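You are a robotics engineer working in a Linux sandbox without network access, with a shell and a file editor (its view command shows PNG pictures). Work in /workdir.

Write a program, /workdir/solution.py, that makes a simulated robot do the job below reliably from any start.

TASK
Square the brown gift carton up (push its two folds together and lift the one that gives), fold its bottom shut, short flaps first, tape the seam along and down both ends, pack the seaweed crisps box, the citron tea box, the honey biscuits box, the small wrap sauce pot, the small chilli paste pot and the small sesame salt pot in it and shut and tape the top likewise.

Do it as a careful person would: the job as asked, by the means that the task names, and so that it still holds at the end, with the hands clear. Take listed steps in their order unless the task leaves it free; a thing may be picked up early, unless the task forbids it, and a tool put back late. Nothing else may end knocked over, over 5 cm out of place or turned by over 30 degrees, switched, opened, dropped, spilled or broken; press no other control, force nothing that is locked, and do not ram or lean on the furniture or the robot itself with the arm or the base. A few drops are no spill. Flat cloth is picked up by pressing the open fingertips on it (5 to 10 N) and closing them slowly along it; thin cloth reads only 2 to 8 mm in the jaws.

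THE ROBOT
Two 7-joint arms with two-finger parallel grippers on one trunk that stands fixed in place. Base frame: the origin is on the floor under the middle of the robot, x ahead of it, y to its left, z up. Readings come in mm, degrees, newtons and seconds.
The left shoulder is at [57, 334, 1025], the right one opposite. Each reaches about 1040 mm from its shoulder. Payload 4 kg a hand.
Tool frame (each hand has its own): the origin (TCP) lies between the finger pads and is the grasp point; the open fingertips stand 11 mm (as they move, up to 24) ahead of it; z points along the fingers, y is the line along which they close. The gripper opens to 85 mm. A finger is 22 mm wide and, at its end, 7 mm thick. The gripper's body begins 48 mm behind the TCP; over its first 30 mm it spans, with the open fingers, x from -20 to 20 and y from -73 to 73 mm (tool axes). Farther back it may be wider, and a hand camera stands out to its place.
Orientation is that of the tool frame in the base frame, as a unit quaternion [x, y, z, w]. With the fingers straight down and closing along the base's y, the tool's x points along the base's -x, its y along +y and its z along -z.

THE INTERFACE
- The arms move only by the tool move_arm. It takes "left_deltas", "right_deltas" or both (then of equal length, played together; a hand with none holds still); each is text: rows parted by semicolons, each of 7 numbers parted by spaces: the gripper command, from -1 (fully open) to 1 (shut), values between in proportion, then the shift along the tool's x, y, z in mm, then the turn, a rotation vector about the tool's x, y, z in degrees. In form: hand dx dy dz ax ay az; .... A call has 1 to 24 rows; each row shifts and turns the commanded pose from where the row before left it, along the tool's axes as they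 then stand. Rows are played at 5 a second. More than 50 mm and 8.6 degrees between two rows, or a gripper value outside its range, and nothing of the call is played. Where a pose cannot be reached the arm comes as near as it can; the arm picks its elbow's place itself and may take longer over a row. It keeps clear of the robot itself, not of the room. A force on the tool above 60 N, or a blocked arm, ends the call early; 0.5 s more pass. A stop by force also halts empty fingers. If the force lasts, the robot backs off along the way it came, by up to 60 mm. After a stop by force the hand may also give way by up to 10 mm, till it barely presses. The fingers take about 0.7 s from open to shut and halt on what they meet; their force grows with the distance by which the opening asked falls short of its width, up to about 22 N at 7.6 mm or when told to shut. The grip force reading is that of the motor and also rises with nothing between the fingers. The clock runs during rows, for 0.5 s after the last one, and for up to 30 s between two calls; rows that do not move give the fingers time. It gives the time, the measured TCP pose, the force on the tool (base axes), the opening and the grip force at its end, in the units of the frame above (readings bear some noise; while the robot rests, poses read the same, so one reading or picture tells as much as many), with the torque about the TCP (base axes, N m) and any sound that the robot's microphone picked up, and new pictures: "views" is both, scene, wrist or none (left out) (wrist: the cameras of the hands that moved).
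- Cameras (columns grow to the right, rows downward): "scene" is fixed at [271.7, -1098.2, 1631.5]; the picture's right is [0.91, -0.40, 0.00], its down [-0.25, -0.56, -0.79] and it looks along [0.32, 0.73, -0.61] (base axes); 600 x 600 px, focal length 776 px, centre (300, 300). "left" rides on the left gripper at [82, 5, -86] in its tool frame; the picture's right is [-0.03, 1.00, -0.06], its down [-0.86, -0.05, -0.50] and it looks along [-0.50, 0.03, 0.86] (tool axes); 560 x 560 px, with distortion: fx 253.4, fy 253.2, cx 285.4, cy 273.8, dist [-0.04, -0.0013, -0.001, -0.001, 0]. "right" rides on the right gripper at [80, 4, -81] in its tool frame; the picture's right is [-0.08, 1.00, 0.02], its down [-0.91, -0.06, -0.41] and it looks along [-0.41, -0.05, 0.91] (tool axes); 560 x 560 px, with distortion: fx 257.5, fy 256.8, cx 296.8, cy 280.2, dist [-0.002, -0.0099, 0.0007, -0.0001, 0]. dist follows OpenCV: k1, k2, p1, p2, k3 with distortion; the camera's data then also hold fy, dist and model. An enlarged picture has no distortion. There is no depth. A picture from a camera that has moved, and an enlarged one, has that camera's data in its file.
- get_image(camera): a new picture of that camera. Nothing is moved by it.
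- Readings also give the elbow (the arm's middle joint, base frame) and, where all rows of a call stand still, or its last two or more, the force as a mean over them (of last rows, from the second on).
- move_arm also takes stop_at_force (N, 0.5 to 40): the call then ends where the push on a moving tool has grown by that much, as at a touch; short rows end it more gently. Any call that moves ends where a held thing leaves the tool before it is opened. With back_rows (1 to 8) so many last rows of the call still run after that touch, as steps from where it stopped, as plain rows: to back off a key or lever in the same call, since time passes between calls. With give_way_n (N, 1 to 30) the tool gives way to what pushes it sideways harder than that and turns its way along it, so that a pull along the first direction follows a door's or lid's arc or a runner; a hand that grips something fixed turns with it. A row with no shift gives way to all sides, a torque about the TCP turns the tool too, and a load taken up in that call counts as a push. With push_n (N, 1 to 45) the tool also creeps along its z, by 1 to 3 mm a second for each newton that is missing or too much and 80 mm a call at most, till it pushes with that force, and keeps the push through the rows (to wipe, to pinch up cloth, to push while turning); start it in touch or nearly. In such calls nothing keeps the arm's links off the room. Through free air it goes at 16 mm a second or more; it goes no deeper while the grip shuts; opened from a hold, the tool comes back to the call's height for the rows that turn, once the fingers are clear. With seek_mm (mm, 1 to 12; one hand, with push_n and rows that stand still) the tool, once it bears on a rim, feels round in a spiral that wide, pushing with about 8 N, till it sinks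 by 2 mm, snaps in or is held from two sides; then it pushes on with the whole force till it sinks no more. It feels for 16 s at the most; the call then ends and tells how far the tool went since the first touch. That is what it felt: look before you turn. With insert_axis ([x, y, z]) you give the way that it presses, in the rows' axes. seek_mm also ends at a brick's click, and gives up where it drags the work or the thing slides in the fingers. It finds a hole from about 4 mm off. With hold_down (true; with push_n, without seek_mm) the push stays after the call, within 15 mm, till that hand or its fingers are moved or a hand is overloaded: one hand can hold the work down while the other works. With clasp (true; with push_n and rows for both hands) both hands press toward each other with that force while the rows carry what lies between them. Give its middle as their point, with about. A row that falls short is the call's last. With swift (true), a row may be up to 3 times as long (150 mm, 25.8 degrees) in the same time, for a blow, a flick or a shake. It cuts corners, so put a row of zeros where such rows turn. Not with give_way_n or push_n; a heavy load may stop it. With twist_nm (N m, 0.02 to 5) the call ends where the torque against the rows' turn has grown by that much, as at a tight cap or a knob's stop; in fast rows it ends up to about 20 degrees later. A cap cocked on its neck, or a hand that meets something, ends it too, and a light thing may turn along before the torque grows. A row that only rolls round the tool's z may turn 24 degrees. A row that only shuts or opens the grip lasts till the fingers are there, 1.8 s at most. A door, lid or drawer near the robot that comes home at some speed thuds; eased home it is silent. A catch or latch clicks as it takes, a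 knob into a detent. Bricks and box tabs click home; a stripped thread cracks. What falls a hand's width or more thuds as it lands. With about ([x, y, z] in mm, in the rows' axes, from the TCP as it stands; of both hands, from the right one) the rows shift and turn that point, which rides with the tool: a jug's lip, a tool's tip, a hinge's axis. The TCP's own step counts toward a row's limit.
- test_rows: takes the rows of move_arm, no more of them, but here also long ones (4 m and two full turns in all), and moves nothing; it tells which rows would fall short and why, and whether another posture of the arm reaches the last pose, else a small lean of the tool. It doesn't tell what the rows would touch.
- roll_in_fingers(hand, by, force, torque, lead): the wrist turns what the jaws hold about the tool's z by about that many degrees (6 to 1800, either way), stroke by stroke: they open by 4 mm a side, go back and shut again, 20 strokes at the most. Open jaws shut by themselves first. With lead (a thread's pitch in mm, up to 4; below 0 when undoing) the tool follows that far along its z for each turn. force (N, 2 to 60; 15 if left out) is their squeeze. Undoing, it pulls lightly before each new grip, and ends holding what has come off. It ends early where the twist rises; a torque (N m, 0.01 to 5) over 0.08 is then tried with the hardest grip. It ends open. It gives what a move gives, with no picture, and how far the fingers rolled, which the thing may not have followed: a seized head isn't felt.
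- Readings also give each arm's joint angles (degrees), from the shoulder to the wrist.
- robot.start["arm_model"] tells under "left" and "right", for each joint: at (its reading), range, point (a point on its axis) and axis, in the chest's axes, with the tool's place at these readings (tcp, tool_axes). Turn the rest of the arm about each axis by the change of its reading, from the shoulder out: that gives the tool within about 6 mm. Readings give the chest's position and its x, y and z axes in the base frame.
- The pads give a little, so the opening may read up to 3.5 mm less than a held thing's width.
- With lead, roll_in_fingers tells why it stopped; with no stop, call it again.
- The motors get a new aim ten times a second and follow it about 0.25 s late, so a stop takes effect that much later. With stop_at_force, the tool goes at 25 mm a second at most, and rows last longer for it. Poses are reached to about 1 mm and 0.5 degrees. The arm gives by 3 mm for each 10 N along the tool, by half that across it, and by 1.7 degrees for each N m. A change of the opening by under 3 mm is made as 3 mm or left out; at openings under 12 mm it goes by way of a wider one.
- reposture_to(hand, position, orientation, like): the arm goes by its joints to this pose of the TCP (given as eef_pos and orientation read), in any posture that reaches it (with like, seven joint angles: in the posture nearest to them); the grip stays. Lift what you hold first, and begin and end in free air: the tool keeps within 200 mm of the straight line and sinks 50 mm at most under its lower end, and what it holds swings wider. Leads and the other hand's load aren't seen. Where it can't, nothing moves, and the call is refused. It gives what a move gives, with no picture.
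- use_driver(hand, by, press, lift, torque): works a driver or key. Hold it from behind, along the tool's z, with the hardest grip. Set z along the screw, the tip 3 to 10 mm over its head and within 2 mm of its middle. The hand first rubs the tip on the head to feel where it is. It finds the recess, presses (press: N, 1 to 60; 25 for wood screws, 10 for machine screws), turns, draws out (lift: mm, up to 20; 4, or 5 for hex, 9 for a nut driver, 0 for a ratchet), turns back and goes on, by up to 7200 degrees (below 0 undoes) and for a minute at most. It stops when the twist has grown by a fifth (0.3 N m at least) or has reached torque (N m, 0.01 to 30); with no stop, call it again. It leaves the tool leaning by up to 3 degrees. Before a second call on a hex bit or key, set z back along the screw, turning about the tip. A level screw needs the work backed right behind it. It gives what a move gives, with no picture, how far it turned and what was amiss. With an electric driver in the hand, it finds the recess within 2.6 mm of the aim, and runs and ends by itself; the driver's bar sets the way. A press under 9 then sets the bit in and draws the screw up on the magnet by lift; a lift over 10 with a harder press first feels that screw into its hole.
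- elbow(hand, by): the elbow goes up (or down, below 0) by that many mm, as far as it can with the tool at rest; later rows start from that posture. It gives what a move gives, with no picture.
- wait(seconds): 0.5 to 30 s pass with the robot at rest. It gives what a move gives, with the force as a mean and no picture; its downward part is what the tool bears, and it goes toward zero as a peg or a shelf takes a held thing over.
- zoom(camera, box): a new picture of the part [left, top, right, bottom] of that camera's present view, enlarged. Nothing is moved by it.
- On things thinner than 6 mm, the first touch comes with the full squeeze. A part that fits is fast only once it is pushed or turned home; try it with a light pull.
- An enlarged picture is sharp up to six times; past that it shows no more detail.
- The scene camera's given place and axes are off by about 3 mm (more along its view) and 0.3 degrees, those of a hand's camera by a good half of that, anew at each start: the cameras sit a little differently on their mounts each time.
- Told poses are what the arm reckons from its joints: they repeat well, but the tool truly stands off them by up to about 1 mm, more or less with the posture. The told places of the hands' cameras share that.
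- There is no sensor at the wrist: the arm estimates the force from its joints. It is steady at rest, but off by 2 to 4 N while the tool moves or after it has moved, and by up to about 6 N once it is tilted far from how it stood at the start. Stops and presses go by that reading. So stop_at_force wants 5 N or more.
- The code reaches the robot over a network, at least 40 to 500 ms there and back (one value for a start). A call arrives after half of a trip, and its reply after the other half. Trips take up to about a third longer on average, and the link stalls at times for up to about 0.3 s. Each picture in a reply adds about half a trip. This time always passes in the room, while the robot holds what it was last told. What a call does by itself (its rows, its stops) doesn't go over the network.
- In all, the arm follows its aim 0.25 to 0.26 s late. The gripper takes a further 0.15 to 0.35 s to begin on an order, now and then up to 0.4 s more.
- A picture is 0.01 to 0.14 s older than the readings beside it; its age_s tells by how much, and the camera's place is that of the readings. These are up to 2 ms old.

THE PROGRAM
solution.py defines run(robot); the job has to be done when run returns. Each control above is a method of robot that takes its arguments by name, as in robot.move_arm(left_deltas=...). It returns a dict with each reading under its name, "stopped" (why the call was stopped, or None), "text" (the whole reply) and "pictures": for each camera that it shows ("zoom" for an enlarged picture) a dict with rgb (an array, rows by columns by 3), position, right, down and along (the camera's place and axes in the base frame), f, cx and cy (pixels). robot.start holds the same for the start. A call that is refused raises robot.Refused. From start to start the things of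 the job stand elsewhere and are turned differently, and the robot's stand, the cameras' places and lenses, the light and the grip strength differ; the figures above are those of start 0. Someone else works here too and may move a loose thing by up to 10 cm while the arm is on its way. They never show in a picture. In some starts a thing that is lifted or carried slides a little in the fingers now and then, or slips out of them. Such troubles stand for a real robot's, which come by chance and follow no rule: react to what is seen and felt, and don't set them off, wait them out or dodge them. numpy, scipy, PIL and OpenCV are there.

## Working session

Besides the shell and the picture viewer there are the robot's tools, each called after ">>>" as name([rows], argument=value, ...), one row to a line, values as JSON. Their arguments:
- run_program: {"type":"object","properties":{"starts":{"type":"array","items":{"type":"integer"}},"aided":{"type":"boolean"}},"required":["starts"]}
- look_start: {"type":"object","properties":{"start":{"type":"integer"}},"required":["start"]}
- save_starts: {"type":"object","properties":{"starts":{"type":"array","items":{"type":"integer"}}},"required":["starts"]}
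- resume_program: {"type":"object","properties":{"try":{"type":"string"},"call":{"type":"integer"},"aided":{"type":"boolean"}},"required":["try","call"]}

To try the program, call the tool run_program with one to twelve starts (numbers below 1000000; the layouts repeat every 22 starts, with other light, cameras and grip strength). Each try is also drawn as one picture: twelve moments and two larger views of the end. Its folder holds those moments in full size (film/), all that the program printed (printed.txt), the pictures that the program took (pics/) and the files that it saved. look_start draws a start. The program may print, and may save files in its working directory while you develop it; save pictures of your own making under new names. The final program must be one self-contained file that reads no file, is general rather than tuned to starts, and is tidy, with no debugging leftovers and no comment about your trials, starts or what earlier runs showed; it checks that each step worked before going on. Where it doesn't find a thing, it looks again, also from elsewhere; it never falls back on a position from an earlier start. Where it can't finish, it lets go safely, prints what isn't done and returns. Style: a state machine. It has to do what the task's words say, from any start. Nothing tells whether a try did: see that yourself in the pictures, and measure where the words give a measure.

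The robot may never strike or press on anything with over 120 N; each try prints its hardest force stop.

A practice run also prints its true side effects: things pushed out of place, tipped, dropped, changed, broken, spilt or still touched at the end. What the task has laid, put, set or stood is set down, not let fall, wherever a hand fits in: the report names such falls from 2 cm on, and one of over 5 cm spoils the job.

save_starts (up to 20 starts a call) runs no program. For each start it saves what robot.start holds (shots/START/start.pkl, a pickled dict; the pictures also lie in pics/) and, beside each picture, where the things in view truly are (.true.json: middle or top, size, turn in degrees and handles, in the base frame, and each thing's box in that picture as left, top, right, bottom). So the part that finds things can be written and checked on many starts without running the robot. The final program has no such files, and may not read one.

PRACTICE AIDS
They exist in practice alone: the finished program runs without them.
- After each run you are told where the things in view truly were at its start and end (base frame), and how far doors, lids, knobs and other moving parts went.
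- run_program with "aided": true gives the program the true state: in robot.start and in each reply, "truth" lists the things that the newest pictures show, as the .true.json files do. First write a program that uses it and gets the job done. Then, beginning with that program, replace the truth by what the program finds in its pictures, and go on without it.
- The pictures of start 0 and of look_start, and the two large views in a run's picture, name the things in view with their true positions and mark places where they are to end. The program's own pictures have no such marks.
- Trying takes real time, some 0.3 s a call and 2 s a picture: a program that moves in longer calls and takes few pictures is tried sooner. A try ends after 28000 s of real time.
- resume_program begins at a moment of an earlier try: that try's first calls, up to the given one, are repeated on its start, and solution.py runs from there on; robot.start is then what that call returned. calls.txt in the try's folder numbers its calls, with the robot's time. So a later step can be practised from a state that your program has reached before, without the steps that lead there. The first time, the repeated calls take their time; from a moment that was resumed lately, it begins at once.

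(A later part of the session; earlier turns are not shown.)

```bash
cd /workdir && sed -n 470,782p src/f_job.py
```

```text
        lead((wall + 6, -2, -52), (wall + 6, top + 14, -30), step=8, twist=5)
        for _ in range(4):
            free = lead((97, top + 16, 5), (97, top + 9, 5), step=8, twist=5)
            held_back = lead((97, top - 7, 5), step=3) - free
            if held_back @ right < max(2.5, 0.8 * held_back @ UP):
                break
            rig.shift('right', 15 * UP, step=5)
            carton.foot = carton.foot - 7 * right
        else:
            raise Trouble('the roller slides off the end of the carton')
        rig.shift('right', -10 * right, step=4)
        press(-UP, free)
        rig.shift('right', -110 * right, step=4)
        self.guesses = [deepcopy(carton)]
        self.guesses[0].sealed = True
        rig.shift('left', 60 * UP - 20 * right, step=10)
        self.park('left')
        press(-UP, free)
        rig.shift('right', -75 * right, step=4)
        lead((-98, top + 8, 5), (-wall - 6, top + 8, 45), (-wall - 8, -7, 80), step=8, twist=5)

        def steady(along, across, tilt, swing, roll):
            pose = touching(carton.top(along, across), leaning(self.homeward('left', carton.foot, swing), tilt, roll), -UP, 30)
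            return [shifted(pose, 70 * UP), shifted(pose, 3 * UP)]

        ranges = (-15, -45, -70, 20), (0, -20, -35, -50), (35, 45, 27), (0, -20, 20, -40), (0, 180)
        for _ in range(6):
            if rig.best('left', steady, ranges, self.solids(carton), 30, 20, rig.balls('right'))[1] > -15:
                break
            rig.swivel('right')
        choice = self.plan('left', steady, ranges, self.solids(carton), width=30, wanted=20, others=rig.balls('right'))
        self.reach('left', steady(*choice), 30, alone=False)
        rig.go('left', steady(*choice)[1], step=10)
        rig.bear('left', -UP, 13)
        press(right, rig.lag('right', roller))
        rig.go('right', *[shifted(rig.aim['right'], rise * UP) for rise in (7, -41)], step=3)
        lead((-wall - 3, -48, 80), step=4)
        rig.shift('left', 50 * UP, step=10)
        self.park('left')
        lead((-wall - 3, -52, 55), (-wall - 3, -52, 30), (-wall - 60, -40, 30), step=6, twist=3)
        lead(TAPE_WAY[-1])
        return 'stow_gun'

    def stow_gun(self):
        rig, home = self.rig, self.gun_home or self.gun
        above, down = home.way_down(self.grip, self.cant)
        self.reach('right', [above, down], alone=False)
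        rig.go('right', shifted(down, 6 * UP), step=6)
        rig.touch('right', -25 * UP)
        self.gun, self.gun_home = home, None
        self.let_gun_go()
        return 'inspect'

    def fetch_gun(self):
        """Take up the gun that has slipped out of the hand, till it lies on its plate in its place again."""
        rig, home = self.rig, self.gun_home
        gun = self.gun = self.find_fallen_gun([self.gun.foot, home.foot, self.carton.at(0, 180, 0), self.carton.at(-200, 0, 0)])
        if gun.axes[2, 2] > 0.98 and max(norm(gun.at(x, 0, 0) - home.at(x, 0, 0)) for x in (-100, 100)) < 22:
            self.gun, self.gun_home, self.gun_astray = self.locate([home], ('right',)), None, False
            return 'inspect'

        def way(side, skew, tilt, roll):
            pose = gun.hold(side + skew, tilt, roll)
            return [backed(pose, 80), pose, shifted(pose, (175 - tilt) * UP + 25 * self.homeward('right', pose[0]))]

        ranges = RIGHTING, (0, 14, -14, 28, -28, 40, -40), (35, 20, 45, 5, -10, -25, -40), (180, 0)
        choice = self.plan('right', way, ranges, self.solids(gun, self.table) + self.table.solids()[:1], width=46, wanted=6)
        self.reach('right', way(*choice), 46)
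        rig.creep('right', way(*choice)[1])
        self.take('right', gun, 30)
        side, _, tilt, roll = self.grip = choice
        position, axes = gun.hold(side, FULL_DROOP, roll)
        rig.load['right'] = np.vstack([rig.load['right'], carried(gun.balls(), axes.T @ (gun.foot - position), axes.T @ gun.axes)])
        rig.go('right', way(*choice)[2], step=8)
        return 'lay_gun_down'

    def lay_gun_down(self):
        """Set the fetched gun down with its plate as nearly downward as the hand can turn it."""
        rig, home, (side, _, tilt, roll) = self.rig, self.gun_home, self.grip

        def way(spin, offset, cant, more):
            spot = FallenGun(home.at(*offset, 0), 0)
            spot.axes = turn(UP, home.yaw + spin)
            pose = spot.hold(cant, (tilt + FULL_DROOP) / 2 + more, roll)
            return [shifted(pose, 160 * UP), shifted(pose, 15 * UP)]

        ranges = sorted(range(-150, 181, 30), key=abs), ((0, 0), (-50, 0), (0, -40), (-50, -40)), RIGHTING[side], (-5, -17, 7)
        solids = self.solids(self.table)
        choice, merit = rig.best('right', way, (ranges[0][:1], ranges[1][:1], *ranges[2:]), solids, 40)
        if merit < (-15 if side else WORST_MERIT):
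            choice = self.plan('right', way, ranges, solids, width=40, wanted=30, fussy=1)
        self.reach('right', way(*choice))
        rig.touch('right', -190 * UP, 10)
        self.gun.foot = home.foot
        self.release('right', 46)
        rig.go('right', shifted(backed(rig.aim['right'], 60), 10 * UP), step=5)
        return 'fetch_gun'

    def check_tape(self):
        carton, views = self.carton, []
        for hand in HANDS[::-1]:
            swing = carton.yaw - 90 + 65 * SIDE[hand] - yaw_of(self.homeward(hand, carton.foot))
            views.append(self.gaze(hand, carton.top(), 150, swing, (48, 56, 42)))
        nearby = [moved(carton, carton.at(error, 0, 0), carton.yaw) for error in steps(-6, 6, 0.5)]
        if max(min(near.tape_contrast(views)) for near in nearby) < 0.15:
            print('The tape does not cover the seam and both ends; taping again.')
            return 'press_flaps'
        self.taped += 1
        return 'finish' if carton.floored else 'roll_over'

    # ---- packing

    def handling(self, hand, good, width, azimuths, tilt, lift, but):
        """The best way down to the good with this grip, as a function, and its merit."""
        def way(azimuth):
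            pose = good.grasp(azimuth, tilt)
            return [shifted(pose, lift * UP), pose]

        choice, merit = self.rig.best(hand, way, (azimuths,), self.solids(but), width + 11, wanted=7, fussy=0)
        return lambda: way(*choice), merit

    def transfer_plan(self, hand, good, start, end, lift):
        """Merit, width, way to the start and way to the end of the best grip for moving the good."""
        plans, tilts = [(-np.inf,)], GOOD_TILTS['lying' if end.lie else 'righting' if start.lie else 'upright']
        for (rank, tilt), (width, azimuths) in product(enumerate(tilts), good.GRIPS):
            if max(plan[0] for plan in plans) < -5 - rank:
                put, merit = self.handling(hand, end, width, azimuths, tilt, lift, good)
                if merit > WORST_MERIT:
                    fetch, more = self.handling(hand, start, width, azimuths, tilt, 80, good)
                    plans.append((merit + more - rank, width, fetch, put))
        return max(plans, key=lambda plan: plan[0])

    def relay_spots(self, good, lie):
        """Free places on the table between the two arms, the most promising first; lying, the good turns its top to the robot."""
        places = places_round(self.carton, 330, 15, (0,))
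        gap = gap_to_solids(at_places([(0, 0, 20, 45), (0, 0, 125, 80)], places), self.solids(self.table, good))
        merit = np.minimum(gap - 25, 0) + 2 * np.minimum(self.inward(places) - 60, 0)
        for hand, easy in (('left', 760), ('right', 660)):
            merit -= 0.3 * np.maximum(norm(places[:, :2] - self.rig.arm[hand].shoulder[:2]) - easy, 0)
        for _ in range(4):
            foot = places[merit.argmax(), :3]
            merit[norm(places[:, :3] - foot) < 40] = -np.inf
            for swing in (0, -35, 35, 90) if lie or isinstance(good, Box) else (0,):
                yield type(good)(foot, yaw_of(self.homeward('right', foot)) + 90 + swing, lie)

    def is_packed(self, view):
        """Whether the view shows a good at the next free place in the carton; a box has to hide the pot under it."""
        def score(number):
            slot = self.carton.slot(number)
            foot = slot.foot
            return slot.seek([view], 12, min(slot.SWING, 10), screens=self.screens(slot)) * (norm(slot.foot - foot) < 22)

        under = score(self.packed - 3) if self.packed >= 3 else 0
        return score(self.packed) > max(under, 0.3)

    def count_goods(self):
        """Find the goods that are still out; one that was on its way may have got into the carton after all."""
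        if self.way_back and self.is_packed(self.gaze('right', self.carton.slot(self.packed).middle(), 90, slants=(5, 12, 20))):
            self.packed += 1
        self.find_all_goods([good.foot for good in self.goods if norm(good.foot - self.tray.foot) > 130], bool(self.way_back))
        if not self.goods:
            return 'inspect'
        return 'bring_back' if self.work_site()[1] > 25 else 'pack'

    def pack(self):
        """Put the next good in; what lies tipped over, or what neither hand can bring alone, goes by way of the table."""
        slot = self.carton.slot(self.packed)
        kind, lift = type(slot), 197 + self.carton.foot[2] - slot.foot[2]
        goods = sorted((good for good in self.goods if isinstance(good, kind)), key=lambda good: good.foot[1])

        def prospect(good, spot):
            """The merit of the move that would follow one to the spot."""
            if not spot.lie:
                return self.transfer_plan('right', good, spot, slot, lift)[0] - 3
            upright = kind(spot.foot, spot.yaw + 90 * (spot.lie - 1))
            return max(self.transfer_plan(hand, good, spot, upright, 80)[0] for hand in HANDS) - 15

        def plans():
            for good in goods:
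                for hand in HANDS[::-1]:
                    yield *self.transfer_plan(hand, good, good, slot, lift), hand, good, slot
                for spot in [spot for lie in sorted({0, good.lie}) for spot in self.relay_spots(good, lie)]:
                    onward = prospect(good, spot)
                    for hand in () if onward < WORST_MERIT else HANDS if good.lie else ('left',):
                        merit, *rest = self.transfer_plan(hand, good, good, spot, 80)
                        yield min(merit, onward), *rest, hand, good, spot

        best = (-np.inf,)
        for tried, plan in enumerate(plans()):
            best = max(best, plan, key=lambda plan: plan[0])
            if best[0] > -14 - 2 * tried:
                break
        if best[0] < WORST_MERIT:
            raise Trouble('the hands have no room or reach for the next %s' % kind.NAME)
        _, width, fetch, put, hand, good, end = best
        self.reach(hand, fetch(), min(85, width + 13), then=put())
        self.pick_up(hand, good, width, fetch)
        self.reach(hand, put())
        if end is slot:
            self.confirm(self.carton, hand)
            slot.foot = self.carton.slot(self.packed).foot
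        self.set_down(hand, put())
        if end is not slot:
            self.goods[self.goods.index(good)] = end
        elif self.is_packed(self.rig.view(hand, slot.middle(), 90)):
            self.goods.remove(good)
            self.packed += 1
        else:
            raise Trouble('the %s is not to be seen in the carton' % kind.NAME)
        return 'pack' if self.goods else 'inspect'

    def pick_up(self, hand, good, width, fetch):
        self.confirm(good, hand)
        self.rig.creep(hand, fetch()[1])
        self.take(hand, good, width)
        self.way_back = fetch()
        self.rig.go(hand, fetch()[0], step=15)
        if self.rig.grip_force(hand) < 0.2:
            self.rig.load[hand] = NO_BALLS
            raise Trouble('the %s has not come up with the hand' % good.NAME)

    def set_down(self, hand, way):
        """Lower the good till it stands; on the last stretch it may slide in the fingers."""
        rig = self.rig
        rig.go(hand, shifted(way[1], 45 * UP), step=15)
        rig.creep(hand, shifted(way[1], 14 * UP))
        rig.load[hand] = NO_BALLS
        rig.go(hand, shifted(way[1], -2 * UP), step=3, stop_at_force=7)
        self.release(hand, rig.width(hand) + 8)
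        rig.go(hand, way[0], step=15)

    # ---- ending and recovering

    def finish(self):
        for hand in HANDS:
            self.park(hand)

    def put_down(self):
        """Set down whatever is still held, and note where anything was lost."""
        rig = self.rig
        for hand, thing in list(self.held.items()):
            if thing is self.gun:
                self.gun_home, self.gun_astray = self.gun_home or deepcopy(thing), True
            if not len(rig.load[hand]):
                thing.foot = np.append(rig.pose(hand)[0][:2], thing.foot[2])
                self.release(hand, min(85, rig.opening[hand] + 10))
            elif thing is self.gun:
                self.park('left')
                self.withdraw(hand)
                if isinstance(thing, FallenGun):
                    self.lay_gun_down()
                else:
                    self.stow_gun()
                    self.gun_home = deepcopy(self.gun)
            else:
                self.withdraw(hand)
                self.reach(hand, self.way_back)
                self.set_down(hand, self.way_back)

    def recover(self, state):
        """Get the hands free and clear after a Trouble; gives the state from which to try again."""
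        rig = self.rig
        if state == 'survey':
            return state
        if state == 'fold_long_flaps' and rig.opening['left'] < 1:
            rig.jaws(left=14)
        if state != 'take_gun' or self.held:
            self.withdraw('left')
        self.put_down()
        self.withdraw('right')
        if self.gun_astray:
            with suppress(Trouble):
                self.find_carton()
            return 'fetch_gun'
        if state in ('draw_gun_aside', 'take_gun', 'stow_gun'):
            self.gun = self.locate([self.gun], ('right',))
        return state if state == 'take_gun' else 'inspect'

    def give_up(self):
        """Let go safely: what cannot be put back is lowered onto whatever is under it."""
        with suppress(Trouble, self.rig.robot.Refused):
            self.put_down()
        for hand in HANDS:
            with suppress(Trouble, self.rig.robot.Refused):
                if hand in self.held:
                    self.rig.touch(hand, (self.table.foot[2] - self.rig.pose(hand)[0][2]) * UP)
                    self.release(hand, min(85, self.rig.width(hand) + 12))
                if self.table:
                    self.withdraw(hand)

    def undone(self):
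        squared = isinstance(self.carton, Carton) and self.carton.angle['corner'] >= 79
        parts = {'squaring the carton up': squared, 'shutting and taping its bottom': self.taped > 0,
                 'packing %d of the six goods' % (6 - self.packed): self.packed == 6,
                 'shutting and taping its top': self.taped > 1, 'putting the tape gun back': not self.gun_home}
        return [part for part, done in parts.items() if not done]


def run(robot):
    job, state, failed, visits = Job(robot), 'survey', False, Counter()
    while state:
        stage = state, job.taped, job.packed
        visits[stage] += 1
        if visits[stage] > (20 if state == 'inspect' else 10):
            break
        try:
            state, failed = job.recover(state) if failed else getattr(job, state)(), False
        except (Trouble, robot.Refused) as trouble:
            print('Trouble in %s: %s' % (state, trouble))
            failed = True
    if state:
        job.give_up()
    print('Not done: %s.' % '; '.join(job.undone()) if job.undone() else 'The carton is packed, shut and taped.')
```

```bash
cd /workdir && cat py; cat build.py; ls *.py | tr '\n' ' '; echo; grep -n "seen_grip" *.py | grep -v "^sol" | head; grep -n -v move_arm runs/103_start161/calls.txt | cut -c1-110 | sed -n 60,200p
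```

```text
#!/bin/bash
cd /workdir; PYTHONPATH=/workdir:$PYTHONPATH python3 "$@"
import glob,re
s='\n'.join(open(f).read().rstrip('\n')+'\n\n' for f in sorted(glob.glob('/workdir/src/*.py')))
s=re.sub(r' *Gun\.note = .*\n','',s).rstrip('\n')+'\n'
compile(s,'solution.py','exec'); open('/workdir/solution.py','w').write(s); print(len(s.split('\n')),'lines')
build.py cf.py conf.py cp.py cs.py ct.py db.py dev.py dp.py dry.py drystubs.py dt.py e1.py ed.py ends.py fg.py fmap.py fs.py gf.py gt.py harness.py lib.py mont.py nips.py os.py ph.py pk.py plan.py pw.py refit.py sealed.py sh1.py sol_v12a.py sol_v13a.py sol_v14a.py sol_v14b.py solution.py t1.py t2.py tab.py tc.py tl.py top.py toproll.py tp.py tw.py why.py zs.py 
dry.py:40:DROOP=float(os.environ.get('DROOP',0)); Gun.seen_grip=staticmethod(lambda v,p,g:(g[0],turn(Y,-DROOP)@g[1]))
gt.py:5:    try: g=Gun.seen_grip(v,pose,grip)
harness.py:121:_sg=Gun.seen_grip
harness.py:128:Gun.seen_grip=staticmethod(sg)
131:131 333.5 s reposture_to
132:132 336.2 s reposture_to
133:133 338.6 s reposture_to
139:139 356.0 s reposture_to
140:140 356.1 s zoom
146:146 373.2 s reposture_to
147:147 376.7 s reposture_to
148:148 378.9 s reposture_to
149:149 380.9 s reposture_to
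150:150 381.1 s zoom
152:152 390.9 s reposture_to
153:153 393.1 s reposture_to
154:154 396.9 s reposture_to
155:155 400.3 s reposture_to
156:156 403.2 s reposture_to
163:163 420.8 s reposture_to
164:164 424.8 s reposture_to
165:165 425.0 s zoom
166:166 429.7 s reposture_to
167:167 429.9 s zoom
168:168 436.1 s reposture_to
169:169 436.2 s zoom
170:170 442.1 s reposture_to
171:171 442.3 s zoom
172:172 446.2 s reposture_to
173:173 446.4 s zoom
174:174 456.3 s reposture_to
175:175 456.4 s zoom
176:176 459.9 s reposture_to
177:177 462.7 s reposture_to
178:178 462.9 s zoom
179:179 467.1 s reposture_to
180:180 467.3 s zoom
181:181 478.8 s reposture_to
182:182 478.9 s zoom
183:183 482.1 s reposture_to
184:184 482.2 s zoom
185:185 483.6 s reposture_to
186:186 483.8 s zoom
187:187 489.6 s reposture_to
188:188 493.1 s reposture_to
194:194 507.9 s reposture_to
195:195 511.9 s reposture_to
196:196 512.1 s zoom
202:202 527.7 s reposture_to
203:203 530.4 s reposture_to
204:204 533.1 s reposture_to
205:205 533.3 s zoom
207:207 541.6 s reposture_to
208:208 544.2 s reposture_to
209:209 548.8 s reposture_to
210:210 555.8 s reposture_to
211:211 559.2 s reposture_to
217:217 575.1 s reposture_to
218:218 580.4 s reposture_to
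219:219 580.5 s zoom
220:220 584.8 s reposture_to
221:221 585.0 s zoom
222:222 591.2 s reposture_to
223:223 591.4 s zoom
224:224 596.5 s reposture_to
225:225 596.7 s zoom
226:226 600.6 s reposture_to
227:227 600.8 s zoom
228:228 611.1 s reposture_to
229:229 611.3 s zoom
230:230 616.7 s reposture_to
231:231 616.8 s zoom
232:232 622.3 s reposture_to
233:233 622.5 s zoom
234:234 634.6 s reposture_to
235:235 634.8 s zoom
236:236 638.1 s reposture_to
237:237 638.2 s zoom
238:238 639.3 s reposture_to
239:239 639.5 s zoom
240:240 643.8 s reposture_to
241:241 647.5 s reposture_to
247:247 662.8 s reposture_to
248:248 664.6 s reposture_to
249:249 667.6 s reposture_to
250:250 667.7 s zoom
256:256 683.2 s reposture_to
257:257 688.1 s reposture_to
258:258 688.3 s zoom
260:260 696.7 s reposture_to
261:261 697.8 s reposture_to
262:262 702.7 s reposture_to
263:263 704.4 s reposture_to
264:264 710.3 s reposture_to
265:265 713.7 s reposture_to
271:271 728.4 s reposture_to
272:272 733.9 s reposture_to
273:273 734.0 s zoom
274:274 738.3 s reposture_to
275:275 738.4 s zoom
276:276 744.5 s reposture_to
277:277 744.7 s zoom
278:278 750.5 s reposture_to
279:279 750.6 s zoom
280:280 754.6 s reposture_to
281:281 754.7 s zoom
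282:282 762.7 s reposture_to
283:283 762.9 s zoom
284:284 766.8 s reposture_to
285:285 767.0 s zoom
286:286 771.9 s reposture_to
287:287 772.9 s reposture_to
288:288 773.1 s zoom
289:289 785.2 s reposture_to
290:290 785.3 s zoom
291:291 788.6 s reposture_to
292:292 788.7 s zoom
293:293 789.8 s reposture_to
294:294 790.0 s zoom
295:295 795.9 s reposture_to
296:296 799.8 s reposture_to
302:302 814.5 s reposture_to
303:303 818.6 s reposture_to
304:304 818.7 s zoom
310:310 833.7 s reposture_to
311:311 839.5 s reposture_to
312:312 839.6 s zoom
314:314 849.6 s reposture_to
315:315 852.1 s reposture_to
316:316 857.9 s reposture_to
317:317 865.7 s reposture_to
318:318 870.9 s reposture_to
324:324 884.5 s reposture_to
325:325 887.9 s reposture_to
326:326 891.3 s reposture_to
327:327 891.4 s zoom
328:328 895.7 s reposture_to
329:329 895.9 s zoom
330:330 902.7 s reposture_to
331:331 904.7 s reposture_to
332:332 904.8 s zoom
333:333 910.5 s reposture_to
334:334 910.6 s zoom
335:335 914.6 s reposture_to
336:336 914.7 s zoom
```

```bash
cd /workdir && cat gt.py; echo ----; sed -n 105,135p harness.py; echo ----; cat zs.py; echo ---; cat lib.py | head -60; ls runs/103_start161/pics | head -10; ls runs/103_start161/pics | wc -l; sed -n 1,110p src/c_sight.py
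```

```text
from dev import *
ims=[]; last=None
for f in sorted(sum([glob.glob(a) for a in sys.argv[1:]],[])):
    raw,pose,grip,c,h=pickle.load(open(f,'rb')); v=View(raw[0],NO_BALLS); t=time.time()
    try: g=Gun.seen_grip(v,pose,grip)
    except Trouble: g=grip
    slip,s,P=Gun.note
    conv=lambda p: grip[0]+grip[1]@g[1].T@(p-g[0])
    th=np.degrees(np.arctan2(h[2]-c[2],c[0]-h[0]))
    print(f[9:-4],'th %.1f/%.1f'%(slip[4],th),'s%.2f'%s,'dz err %.1f'%(conv(np.array([0,0,29.]))-c)[2],'yaw %.1f dy %.1f'%(slip[5],slip[1]))
    im=np.ascontiguousarray(v.rgb).astype(np.uint8)
    for x,y in v.pixel(P): cv2.circle(im,(int(x*8),int(y*8)),12,(0,255,255),-1,cv2.LINE_AA,3)
    ims.append(im[20:460,20:460])
sheet(ims,6,size=260)
----
    log('  P',N[0],tag,angles(),at,*[f"{h[0]} lag{rig.lag(h)@A} F{rig.force(h)@A}" for h in HANDS])
def stepwise(job,cams=('scene',),every=3):
    """every listed pose becomes a call of its own, followed by a probe"""
    mv=Rig.move
    def move(s,paths,**k):
        n=len(list(paths.values())[0])
        for i in range(0,n,every):
            r=mv(s,{h:list(p)[i:i+every] for h,p in paths.items()},**k)
            if max(norm(s.lag(h)) for h in HANDS)>1.6: probe(job,[x.lineno for x in traceback.extract_stack() if 'f_job' in x.filename][-1],cams)
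        return r
    Rig.move=move
def gunshot(job,tag=''):
    rig=job.rig; v=rig.view('right'); VIEWS.pop(); p,A=rig.pose('right'); g,G=job.grip; R=A@G.T; o=p-R@g; t=TRUTH.get('red tape gun')
    c,h=[(np.array(x)-o)@R for x in (t['centre'],t['handles'][0])]
    pickle.dump((v.raw,(p,A),job.grip,c,h),open('g_%03d.pkl'%N[0],'wb'))
    log('  G',N[0],tag,c,h,'th%.1f'%np.degrees(np.arctan2(h[2]-c[2],c[0]-h[0])),rig.reading['right_gripper_force'])
_sg=Gun.seen_grip
def sg(v,pose,grip):
    try: return _sg(v,pose,grip)
    finally:
        t=TRUTH.get('red tape gun'); th=''; c=h=None
        if t: R=pose[1]@grip[1].T; c,h=[(np.array(x)-pose[0])@R+grip[0] for x in (t['centre'],t['handles'][0])]; th='true %s %.1f'%(c,np.degrees(np.arctan2(h[2]-c[2],c[0]-h[0])))
        pickle.dump((v.raw,pose,grip,c,h),open('g_%03d.pkl'%N[0],'wb')); log('  ',N[0],'grip',Gun.note[0],'s=%.2f'%Gun.note[1],th)
Gun.seen_grip=staticmethod(sg)

def dropping(robot,plan):
    """dev only: let go of the gun part way through the given carries; plan maps (state,taped) to a count"""
    rnd=np.random.default_rng(int(abs(robot.start['right_eef_pos'][0])*10)); tr=Rig.travel; plan=Counter(plan)
    def travel(s,hand,way,pose):
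        fr=sys._getframe(3); key=fr.f_code.co_name,getattr(fr.f_locals.get('self'),'taped',0)
        if hand=='right' and len(s.load[hand]) and plan[key]>0:
----
# the zoom pictures of a try between two calls
import sys,glob,os
out=[]
for d,a,b in zip(*[iter(sys.argv[2:])]*3):
    L=[l.split() for l in open('runs/%s/calls.txt'%d) if l[0].isdigit()]
    Z=[int(l[0]) for l in L if l[3]=='zoom']; F=sorted(glob.glob('runs/%s/pics/*_zoom.png'%d))
    out+=[f for z,f in zip(Z,F) if int(a)<=z<=int(b)]; print([z for z in Z if int(a)<=z<=int(b)],[(l[0],l[1],l[3][0]) for l in L if int(a)<=int(l[0])<=int(a)+3])
os.system('./py os.py %s %s'%(sys.argv[1],' '.join(out)))
---
import numpy as np, cv2, pickle
from scipy.spatial.transform import Rotation as Rot
np.set_printoptions(precision=1, suppress=True, linewidth=200)
def unit(v):
    v=np.asarray(v,float); return v/np.linalg.norm(v)
def rot(axis,deg): return Rot.from_rotvec(unit(axis)*np.radians(deg)).as_matrix()
def Rz(d): return rot([0,0,1],d)
DOWN=np.diag([-1.,1,-1])
def frame(z,y=None,x=None):
    z=unit(z)
    if y is not None:
        y=unit(np.asarray(y,float)-np.dot(y,z)*z); x=np.cross(y,z)
    else:
        x=unit(np.asarray(x,float)-np.dot(x,z)*z); y=np.cross(z,x)
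    return np.column_stack([x,y,z])
def gcmd(w): return float(np.clip(1-2*w/85.,-1,1))
class Bot:
    def __init__(s,robot):
        s.r=robot; s.last=robot.start; s.T={}; s.take(robot.start); s.cmd={}; s.sync()
        s.grip={h:(gcmd(s.last[h+'_width']) if s.last[h+'_gripper_force']<10 else 1.) for h in('left','right')}
    def take(s,r):
        if 'left_eef_pos' in r or 'right_eef_pos' in r: s.last={**s.last,**r}
        for t in r.get('truth',[]) or []: s.T[t['name'].replace('brown gift ','')]=t
        if r.get('truth'): s.fresh=[t['name'].replace('brown gift ','') for t in r['truth']]
        return r
    def sync(s,*hs):
        for h in hs or('left','right'): s.cmd[h]=(s.pos(h),s.R(h))
    def pos(s,h): return np.array(s.last[h+'_eef_pos'],float)
    def R(s,h): return Rot.from_quat(s.last[h+'_orientation']).as_matrix()
    def F(s,h): return np.array(s.last[h+'_wrist_force'],float)
    def q(s,h): return np.array(s.last[h+'_joint angles'],float)
    def dense(s,h,wps,step,turn):
        out=[]; p,R=s.cmd[h]
        for w in wps:
            p1=np.asarray(w[0],float) if w[0] is not None else p; R1=w[1] if w[1] is not None else R
            rv=Rot.from_matrix(R.T@R1).as_rotvec()
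            n=max(1,int(np.ceil(max(np.linalg.norm(p1-p)/step,np.degrees(np.linalg.norm(rv))/turn))))
            for i in range(1,n+1): out.append((p+(p1-p)*i/n,R@Rot.from_rotvec(rv*i/n).as_matrix()))
            p,R=p1,R1
        return out
    def path(s,step=40,turn=8,hold=0,views=None,**kw):
        P={h:s.dense(h,kw.pop(h),step,turn) for h in('left','right') if h in kw}
        n=max(len(v) for v in P.values())+hold
        for h in P: P[h]+= [P[h][-1]]*(n-len(P[h]))
        for a in range(0,n,24):
            args=dict(kw)
            for h in P:
                p,R=s.cmd[h]; rows=[]
                for p1,R1 in P[h][a:a+24]:
                    d=R.T@(p1-p); rv=np.degrees(Rot.from_matrix(R.T@R1).as_rotvec())
                    if np.linalg.norm(d)>49.5: d*=49.5/np.linalg.norm(d)
                    if np.linalg.norm(rv)>8.55: rv*=8.55/np.linalg.norm(rv)
                    rows.append('%.3f '%s.grip[h]+' '.join('%.3f'%v for v in(*d,*rv)))
                    p=p+R@d; R=R@Rot.from_rotvec(np.radians(rv)).as_matrix()
                args[h+'_deltas']=';'.join(rows); s.cmd[h]=(p,R)
            if views and a+24>=n: args['views']=views
            r=s.take(s.r.move_arm(**args))
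            if r['stopped']: print('STOPPED',r['stopped'][:110]); s.sync(*(P if 'as was asked' in r['stopped'] else ())); return r
            if 'out of reach' in r['text']: print('REACH',[l for l in r['text'].split('\n') if 'out of reach' in l]); s.sync(*P); return r
        return r
000_left.json
000_left.png
000_right.json
000_right.png
000_scene.json
000_scene.png
004_zoom.json
004_zoom.png
006_zoom.json
006_zoom.png
188
# ---------------------------------------------------------------- sight

class View:
    """A picture without distortion, its camera, and a map of its edges that leaves out the robot."""

    def __init__(self, picture, robot_balls):
        self.rgb = picture['rgb'].astype(np.float32)
        self.eye = np.asarray(picture['position'], float)
        self.axes = np.column_stack([picture[key] for key in ('right', 'down', 'along')])
        self.focal, self.middle = picture['f'], np.array([picture['cx'], picture['cy']]) - 0.5
        rows, columns = self.rgb.shape[:2]
        pixels = np.stack(np.meshgrid(np.arange(2, columns, 5), np.arange(2, rows, 5)), -1)
        rays = unit(np.dstack([(pixels - self.middle) / self.focal, np.ones(pixels.shape[:2])])) @ self.axes.T
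        to_ball, radius = robot_balls[:, :3] - self.eye, robot_balls[:, 3] + 5
        ahead = to_ball @ self.axes[:, 2] > 25
        hidden = (rays @ to_ball[ahead].T > np.sqrt(np.abs(norm(to_ball) ** 2 - radius ** 2))[ahead]).any(-1)
        self.free = cv2.resize((~hidden).astype(np.float32), (columns, rows))
        self.red = np.clip(2.5 * np.log((self.rgb[..., 0] + 5) / (self.rgb[..., 1] + 15)) - 1.1, 0, 1) * self.free
        self.maps = {0: self.edge_map() * self.free[..., None]}

    def edge_map(self):
        """Each edge as a vector at twice the angle of its normal, of length up to 1 whatever its contrast."""
        smooth = cv2.GaussianBlur(np.log(self.rgb + 40), (0, 0), 1.1)
        gx, gy = cv2.Sobel(smooth, -1, 1, 0, scale=1 / 8), cv2.Sobel(smooth, -1, 0, 1, scale=1 / 8)
        xx, xy, yy = (gx * gx).sum(2), (gx * gy).sum(2), (gy * gy).sum(2)
        scale = cv2.dilate(xx + yy, np.ones((5, 5))) + 12 * np.median(xx + yy) + 1e-4
        return np.dstack([(xx - yy) / scale, 2 * xy / scale])

    def pixel(self, points):
        local = (points - self.eye) @ self.axes
        return self.focal * local[..., :2] / np.maximum(local[..., 2:], 1e-2) + self.middle

    def read(self, image, points):
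        """The image's values at the points; zero outside the picture."""
        pixels = np.clip(self.pixel(points), -9, 9999).astype(np.float32)
        values = cv2.remap(image, pixels.reshape(-1, pixels.shape[-2], 2), None, cv2.INTER_LINEAR)
        return values.reshape(points.shape[:-1] + image.shape[2:])

    def unhidden(self, points, solids):
        seen = np.ones(len(points), bool)
        for solid in solids:
            start, ray = (points - solid.centre) @ solid.axes, (self.eye - points) @ solid.axes + 1e-9
            a, b = (solid.half - 0.4 - start) / ray, (0.4 - solid.half - start) / ray
            seen &= np.maximum(np.minimum(a, b).max(1), 0) > np.minimum(np.maximum(a, b).min(1), 1)
        return seen

    def match(self, points, directions, blur):
        """How well the picture bears out an edge at each point (-1 to 1), within about blur mm."""
        sigma = blur * self.focal / norm(points.reshape(-1, 3)[::7].mean(0) - self.eye)
        level = int(np.clip(np.round(2 * np.log2(sigma + 1e-3) + 1), 0, 10))
        if level not in self.maps:
            sigma = 2 ** ((level - 1) / 2)
            self.maps[level] = cv2.GaussianBlur(self.maps[0], (0, 0), sigma) * np.hypot(1, sigma / 2).item()
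        edges = self.read(self.maps[level], points)
        dx, dy = np.moveaxis(self.pixel(points + directions) - self.pixel(points), -1, 0)
        agreement = (edges[..., 0] * (dy * dy - dx * dx) - edges[..., 1] * 2 * dx * dy) / (dx * dx + dy * dy + 1e-9)
        return np.tanh(1.3 * agreement)


def line(*corners, spacing=9):
    """Points along a chain of straight edges, each with its direction: rows of six numbers."""
    parts = []
    for a, b in zip(np.array(corners[:-1], float), np.array(corners[1:], float)):
        count = max(1, int(norm(b - a) / spacing))
        points = a + (b - a) * (np.arange(count)[:, None] + 0.5) / count
        parts.append(np.hstack([points, np.tile(unit(b - a), (count, 1))]))
    return np.vstack(parts)


def circle(centre, radius, spacing=7):
    angles = np.linspace(0, 360, int(2 * np.pi * radius / spacing), endpoint=False)
    return np.array([(*(centre + radius * heading(a)), *heading(a + 90)) for a in angles])


def outline(solid, spacing=9):
    """The edges of a solid, but for very short ones."""
    parts = []
    for axis in np.flatnonzero(solid.half > 5):
        count = int(np.ceil(2 * solid.half[axis] / spacing))
        grid = np.array(list(product((2 * np.arange(count) + 1) / count - 1, (-1, 1), (-1, 1))))
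        points = solid.centre + np.roll(grid, axis, 1) * solid.half @ solid.axes.T
        parts.append(np.hstack([points, np.tile(solid.axes[:, axis], (len(points), 1))]))
    return np.vstack(parts)


class Thing:
    """Something on the table: its foot point, its yaw, and its shape in its own upright frame."""
    NAME, RADIUS, SWING, BLUR, SURE = 'thing', 200, 30, 6, 0.2

    def __init__(self, foot, yaw):
        self.foot, self.yaw, self.angle, self.score = np.array(foot, float), float(yaw), {}, 0.0

    @property
    def axes(self):
        return turn(UP, self.yaw)

    def at(self, x, y, z):
        return self.foot + self.axes @ (x, y, z)

    def middle(self):
        return np.mean([solid.centre for solid in self.solids()], 0)

    def shape(self):
        """Solids that hold the thing."""
        raise NotImplementedError

    def solids(self):
        return placed(self.shape(), self.foot, self.axes)

    def edges(self):
```

```bash
cd /workdir && cat os.py; cat dev.py; cat > gz.py <<'E'
# the pictures that seen_grip got in a try: zooms in which the handle fills the view
import sys,glob,cv2,numpy as np
ims=[]
for d in sys.argv[1:]:
    L=[l.split() for l in open('runs/%s/calls.txt'%d) if l[0].isdigit()]
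    Z=[int(l[0]) for l in L if l[3]=='zoom']; F=sorted(glob.glob('runs/%s/pics/*_zoom.png'%d))
    for z,f in zip(Z,F):
        im=cv2.imread(f); r=(im[...,2].astype(float)+5)/(im[...,1]+5.)
        if (r[:120]>2.5).mean()>0.12:
            print(d,z,f); cv2.putText(im,'%s %d'%(d[-3:],z),(5,25),0,.8,(0,255,255),2); ims.append(cv2.resize(im,(400,400)))
while len(ims)%4: ims.append(ims[0]*0)
cv2.imwrite('v/a.png',np.vstack([np.hstack(ims[i:i+4]) for i in range(0,len(ims),4)]))
E
python3 gz.py 103_start161 103_start162
```

```text
from dev import *
ims=[]
for f in sys.argv[2:]:
    im=np.array(Image.open(f).convert('RGB')); n=im.shape[1]//im.shape[0]; ims+=np.split(im[:,:n*im.shape[0]],n,1)
c=int(sys.argv[1]); sheet(ims,c,size=min(500,1400//c))
import os
os.environ['OMP_NUM_THREADS']=os.environ['OPENBLAS_NUM_THREADS']='1'
import glob,pickle,time,sys,json
for _f in sorted(glob.glob('/workdir/src/*.py')): exec(compile(open(_f).read(),_f,'exec'))
np.set_printoptions(precision=1,suppress=True,linewidth=200)
from PIL import Image
def draw(view,things,screens=()):
    im=view.rgb*(.6+.4*view.free[...,None]); im=np.ascontiguousarray(im).astype(np.uint8)
    for t in things:
        e=t.edges(); P=t.foot+e[:,:3]@t.axes.T; P=P[view.unhidden(P,t.screens()+list(screens))]
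        for x,y in np.clip(view.pixel(P),-99,999): cv2.circle(im,(int(x*8),int(y*8)),8,(0,255,255),-1,cv2.LINE_AA,3)
    return im
def sheet(ims,cols=3,f='/workdir/v/a.png',size=None):
    if size: ims=[cv2.resize(i,(size,size),interpolation=cv2.INTER_AREA) for i in ims]
    ims=list(ims)+[ims[0]*0]*(-len(ims)%cols)
    Image.fromarray(np.vstack([np.hstack(ims[i:i+cols]) for i in range(0,len(ims),cols)])).save(f)
Good.lie=0
103_start161 38 runs/103_start161/pics/050_zoom.png
103_start161 169 runs/103_start161/pics/209_zoom.png
103_start161 173 runs/103_start161/pics/213_zoom.png
103_start161 223 runs/103_start161/pics/269_zoom.png
103_start161 227 runs/103_start161/pics/274_zoom.png
103_start161 277 runs/103_start161/pics/327_zoom.png
103_start161 281 runs/103_start161/pics/332_zoom.png
103_start161 336 runs/103_start161/pics/391_zoom.png
103_start161 395 runs/103_start161/pics/456_zoom.png
103_start162 57 runs/103_start162/pics/076_zoom.png
103_start162 176 runs/103_start162/pics/214_zoom.png
103_start162 485 runs/103_start162/pics/541_zoom.png
```

View /workdir/v/a.png

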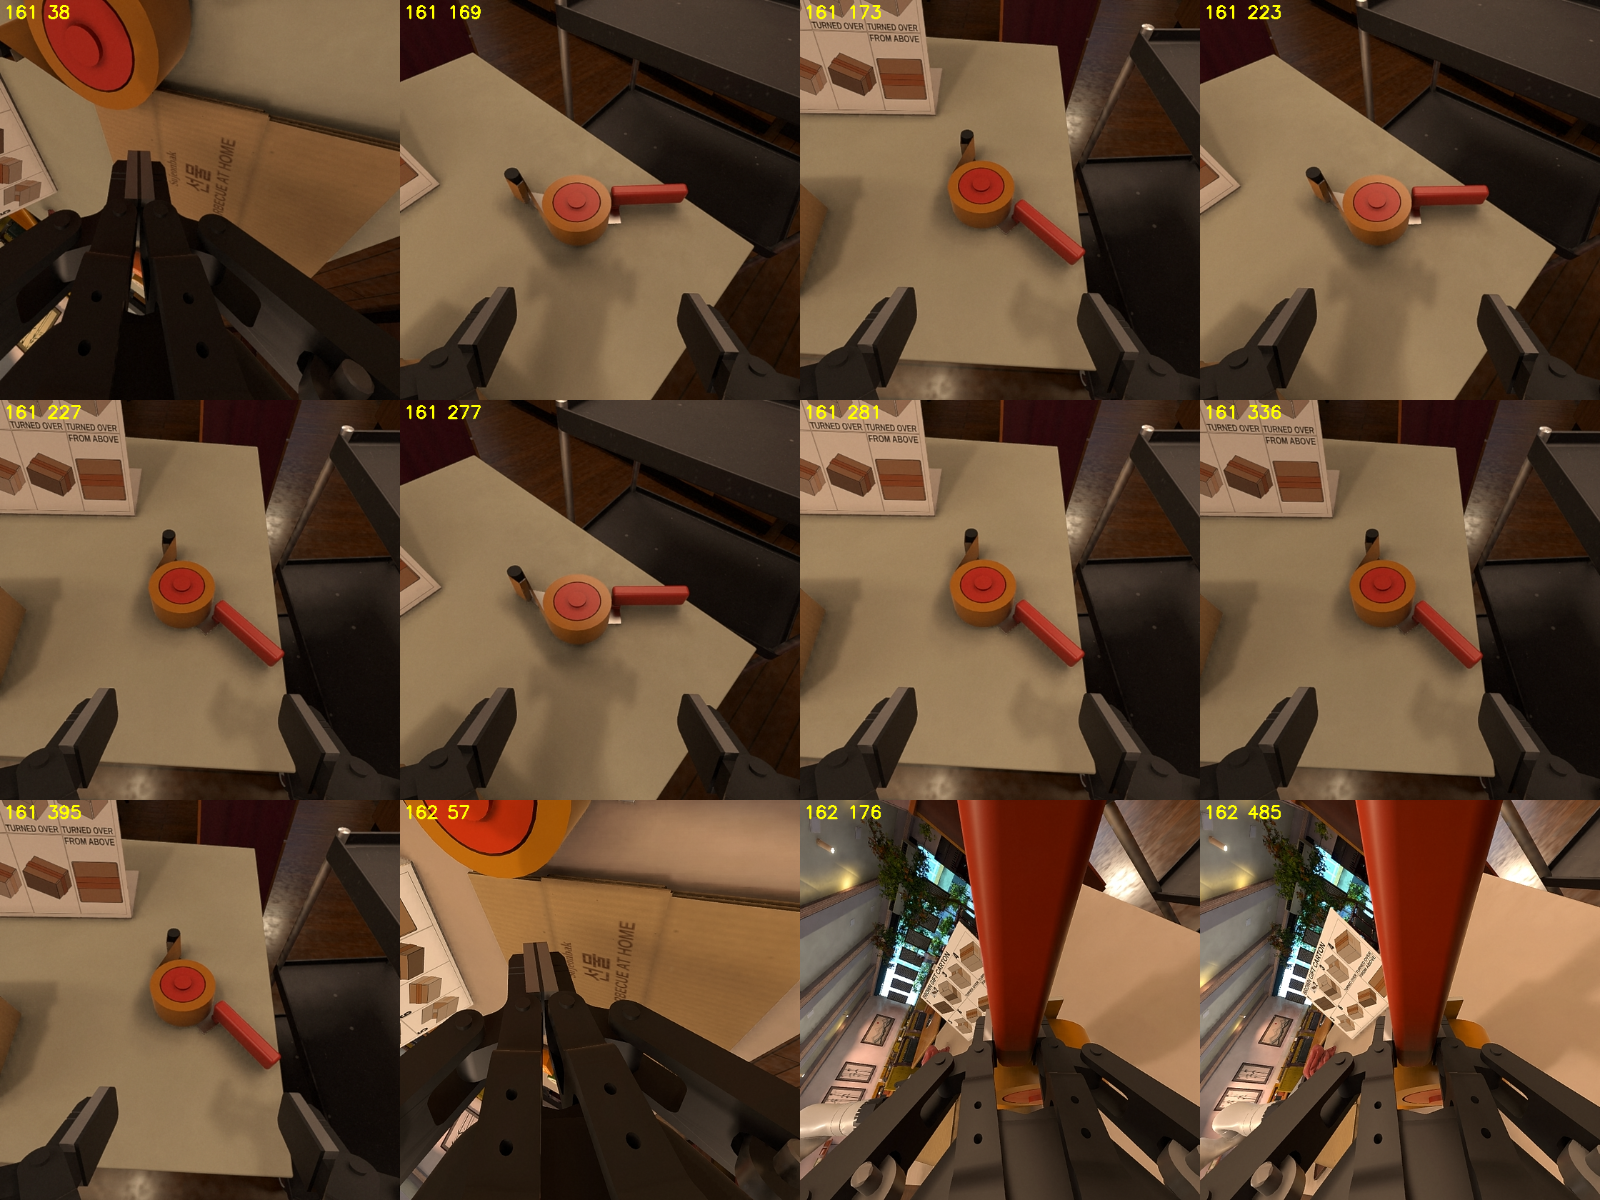

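```bash
cd /workdir && sed -n 139,163p runs/103_start161/calls.txt | cut -c1-120; python3 zs.py 3 103_start161 140 150 103_start161 196 205 103_start161 250 258 103_start161 304 312
```

```text
139 356.0 s reposture_to
140 356.1 s zoom
141 361.6 s move_arm
142 363.1 s move_arm
143 364.9 s move_arm
144 366.0 s move_arm
145 368.0 s move_arm
146 373.2 s reposture_to
147 376.7 s reposture_to
148 378.9 s reposture_to
149 380.9 s reposture_to
150 381.1 s zoom
151 384.8 s move_arm
152 390.9 s reposture_to
153 393.1 s reposture_to
154 396.9 s reposture_to
155 400.3 s reposture_to
156 403.2 s reposture_to
157 406.0 s move_arm
158 407.6 s move_arm
159 409.1 s move_arm
160 411.5 s move_arm
161 414.4 s move_arm
162 415.9 s move_arm
163 420.8 s reposture_to
[140, 150] [('140', '356.1', 'z'), ('141', '361.6', 'm'), ('142', '363.1', 'm'), ('143', '364.9', 'm')]
[196, 205] [('196', '512.1', 'z'), ('197', '517.6', 'm'), ('198', '519.1', 'm'), ('199', '521.0', 'm')]
[250, 258] [('250', '667.7', 'z'), ('251', '673.6', 'm'), ('252', '674.9', 'm'), ('253', '676.7', 'm')]
[304, 312] [('304', '818.7', 'z'), ('305', '824.2', 'm'), ('306', '825.5', 'm'), ('307', '827.4', 'm')]
```

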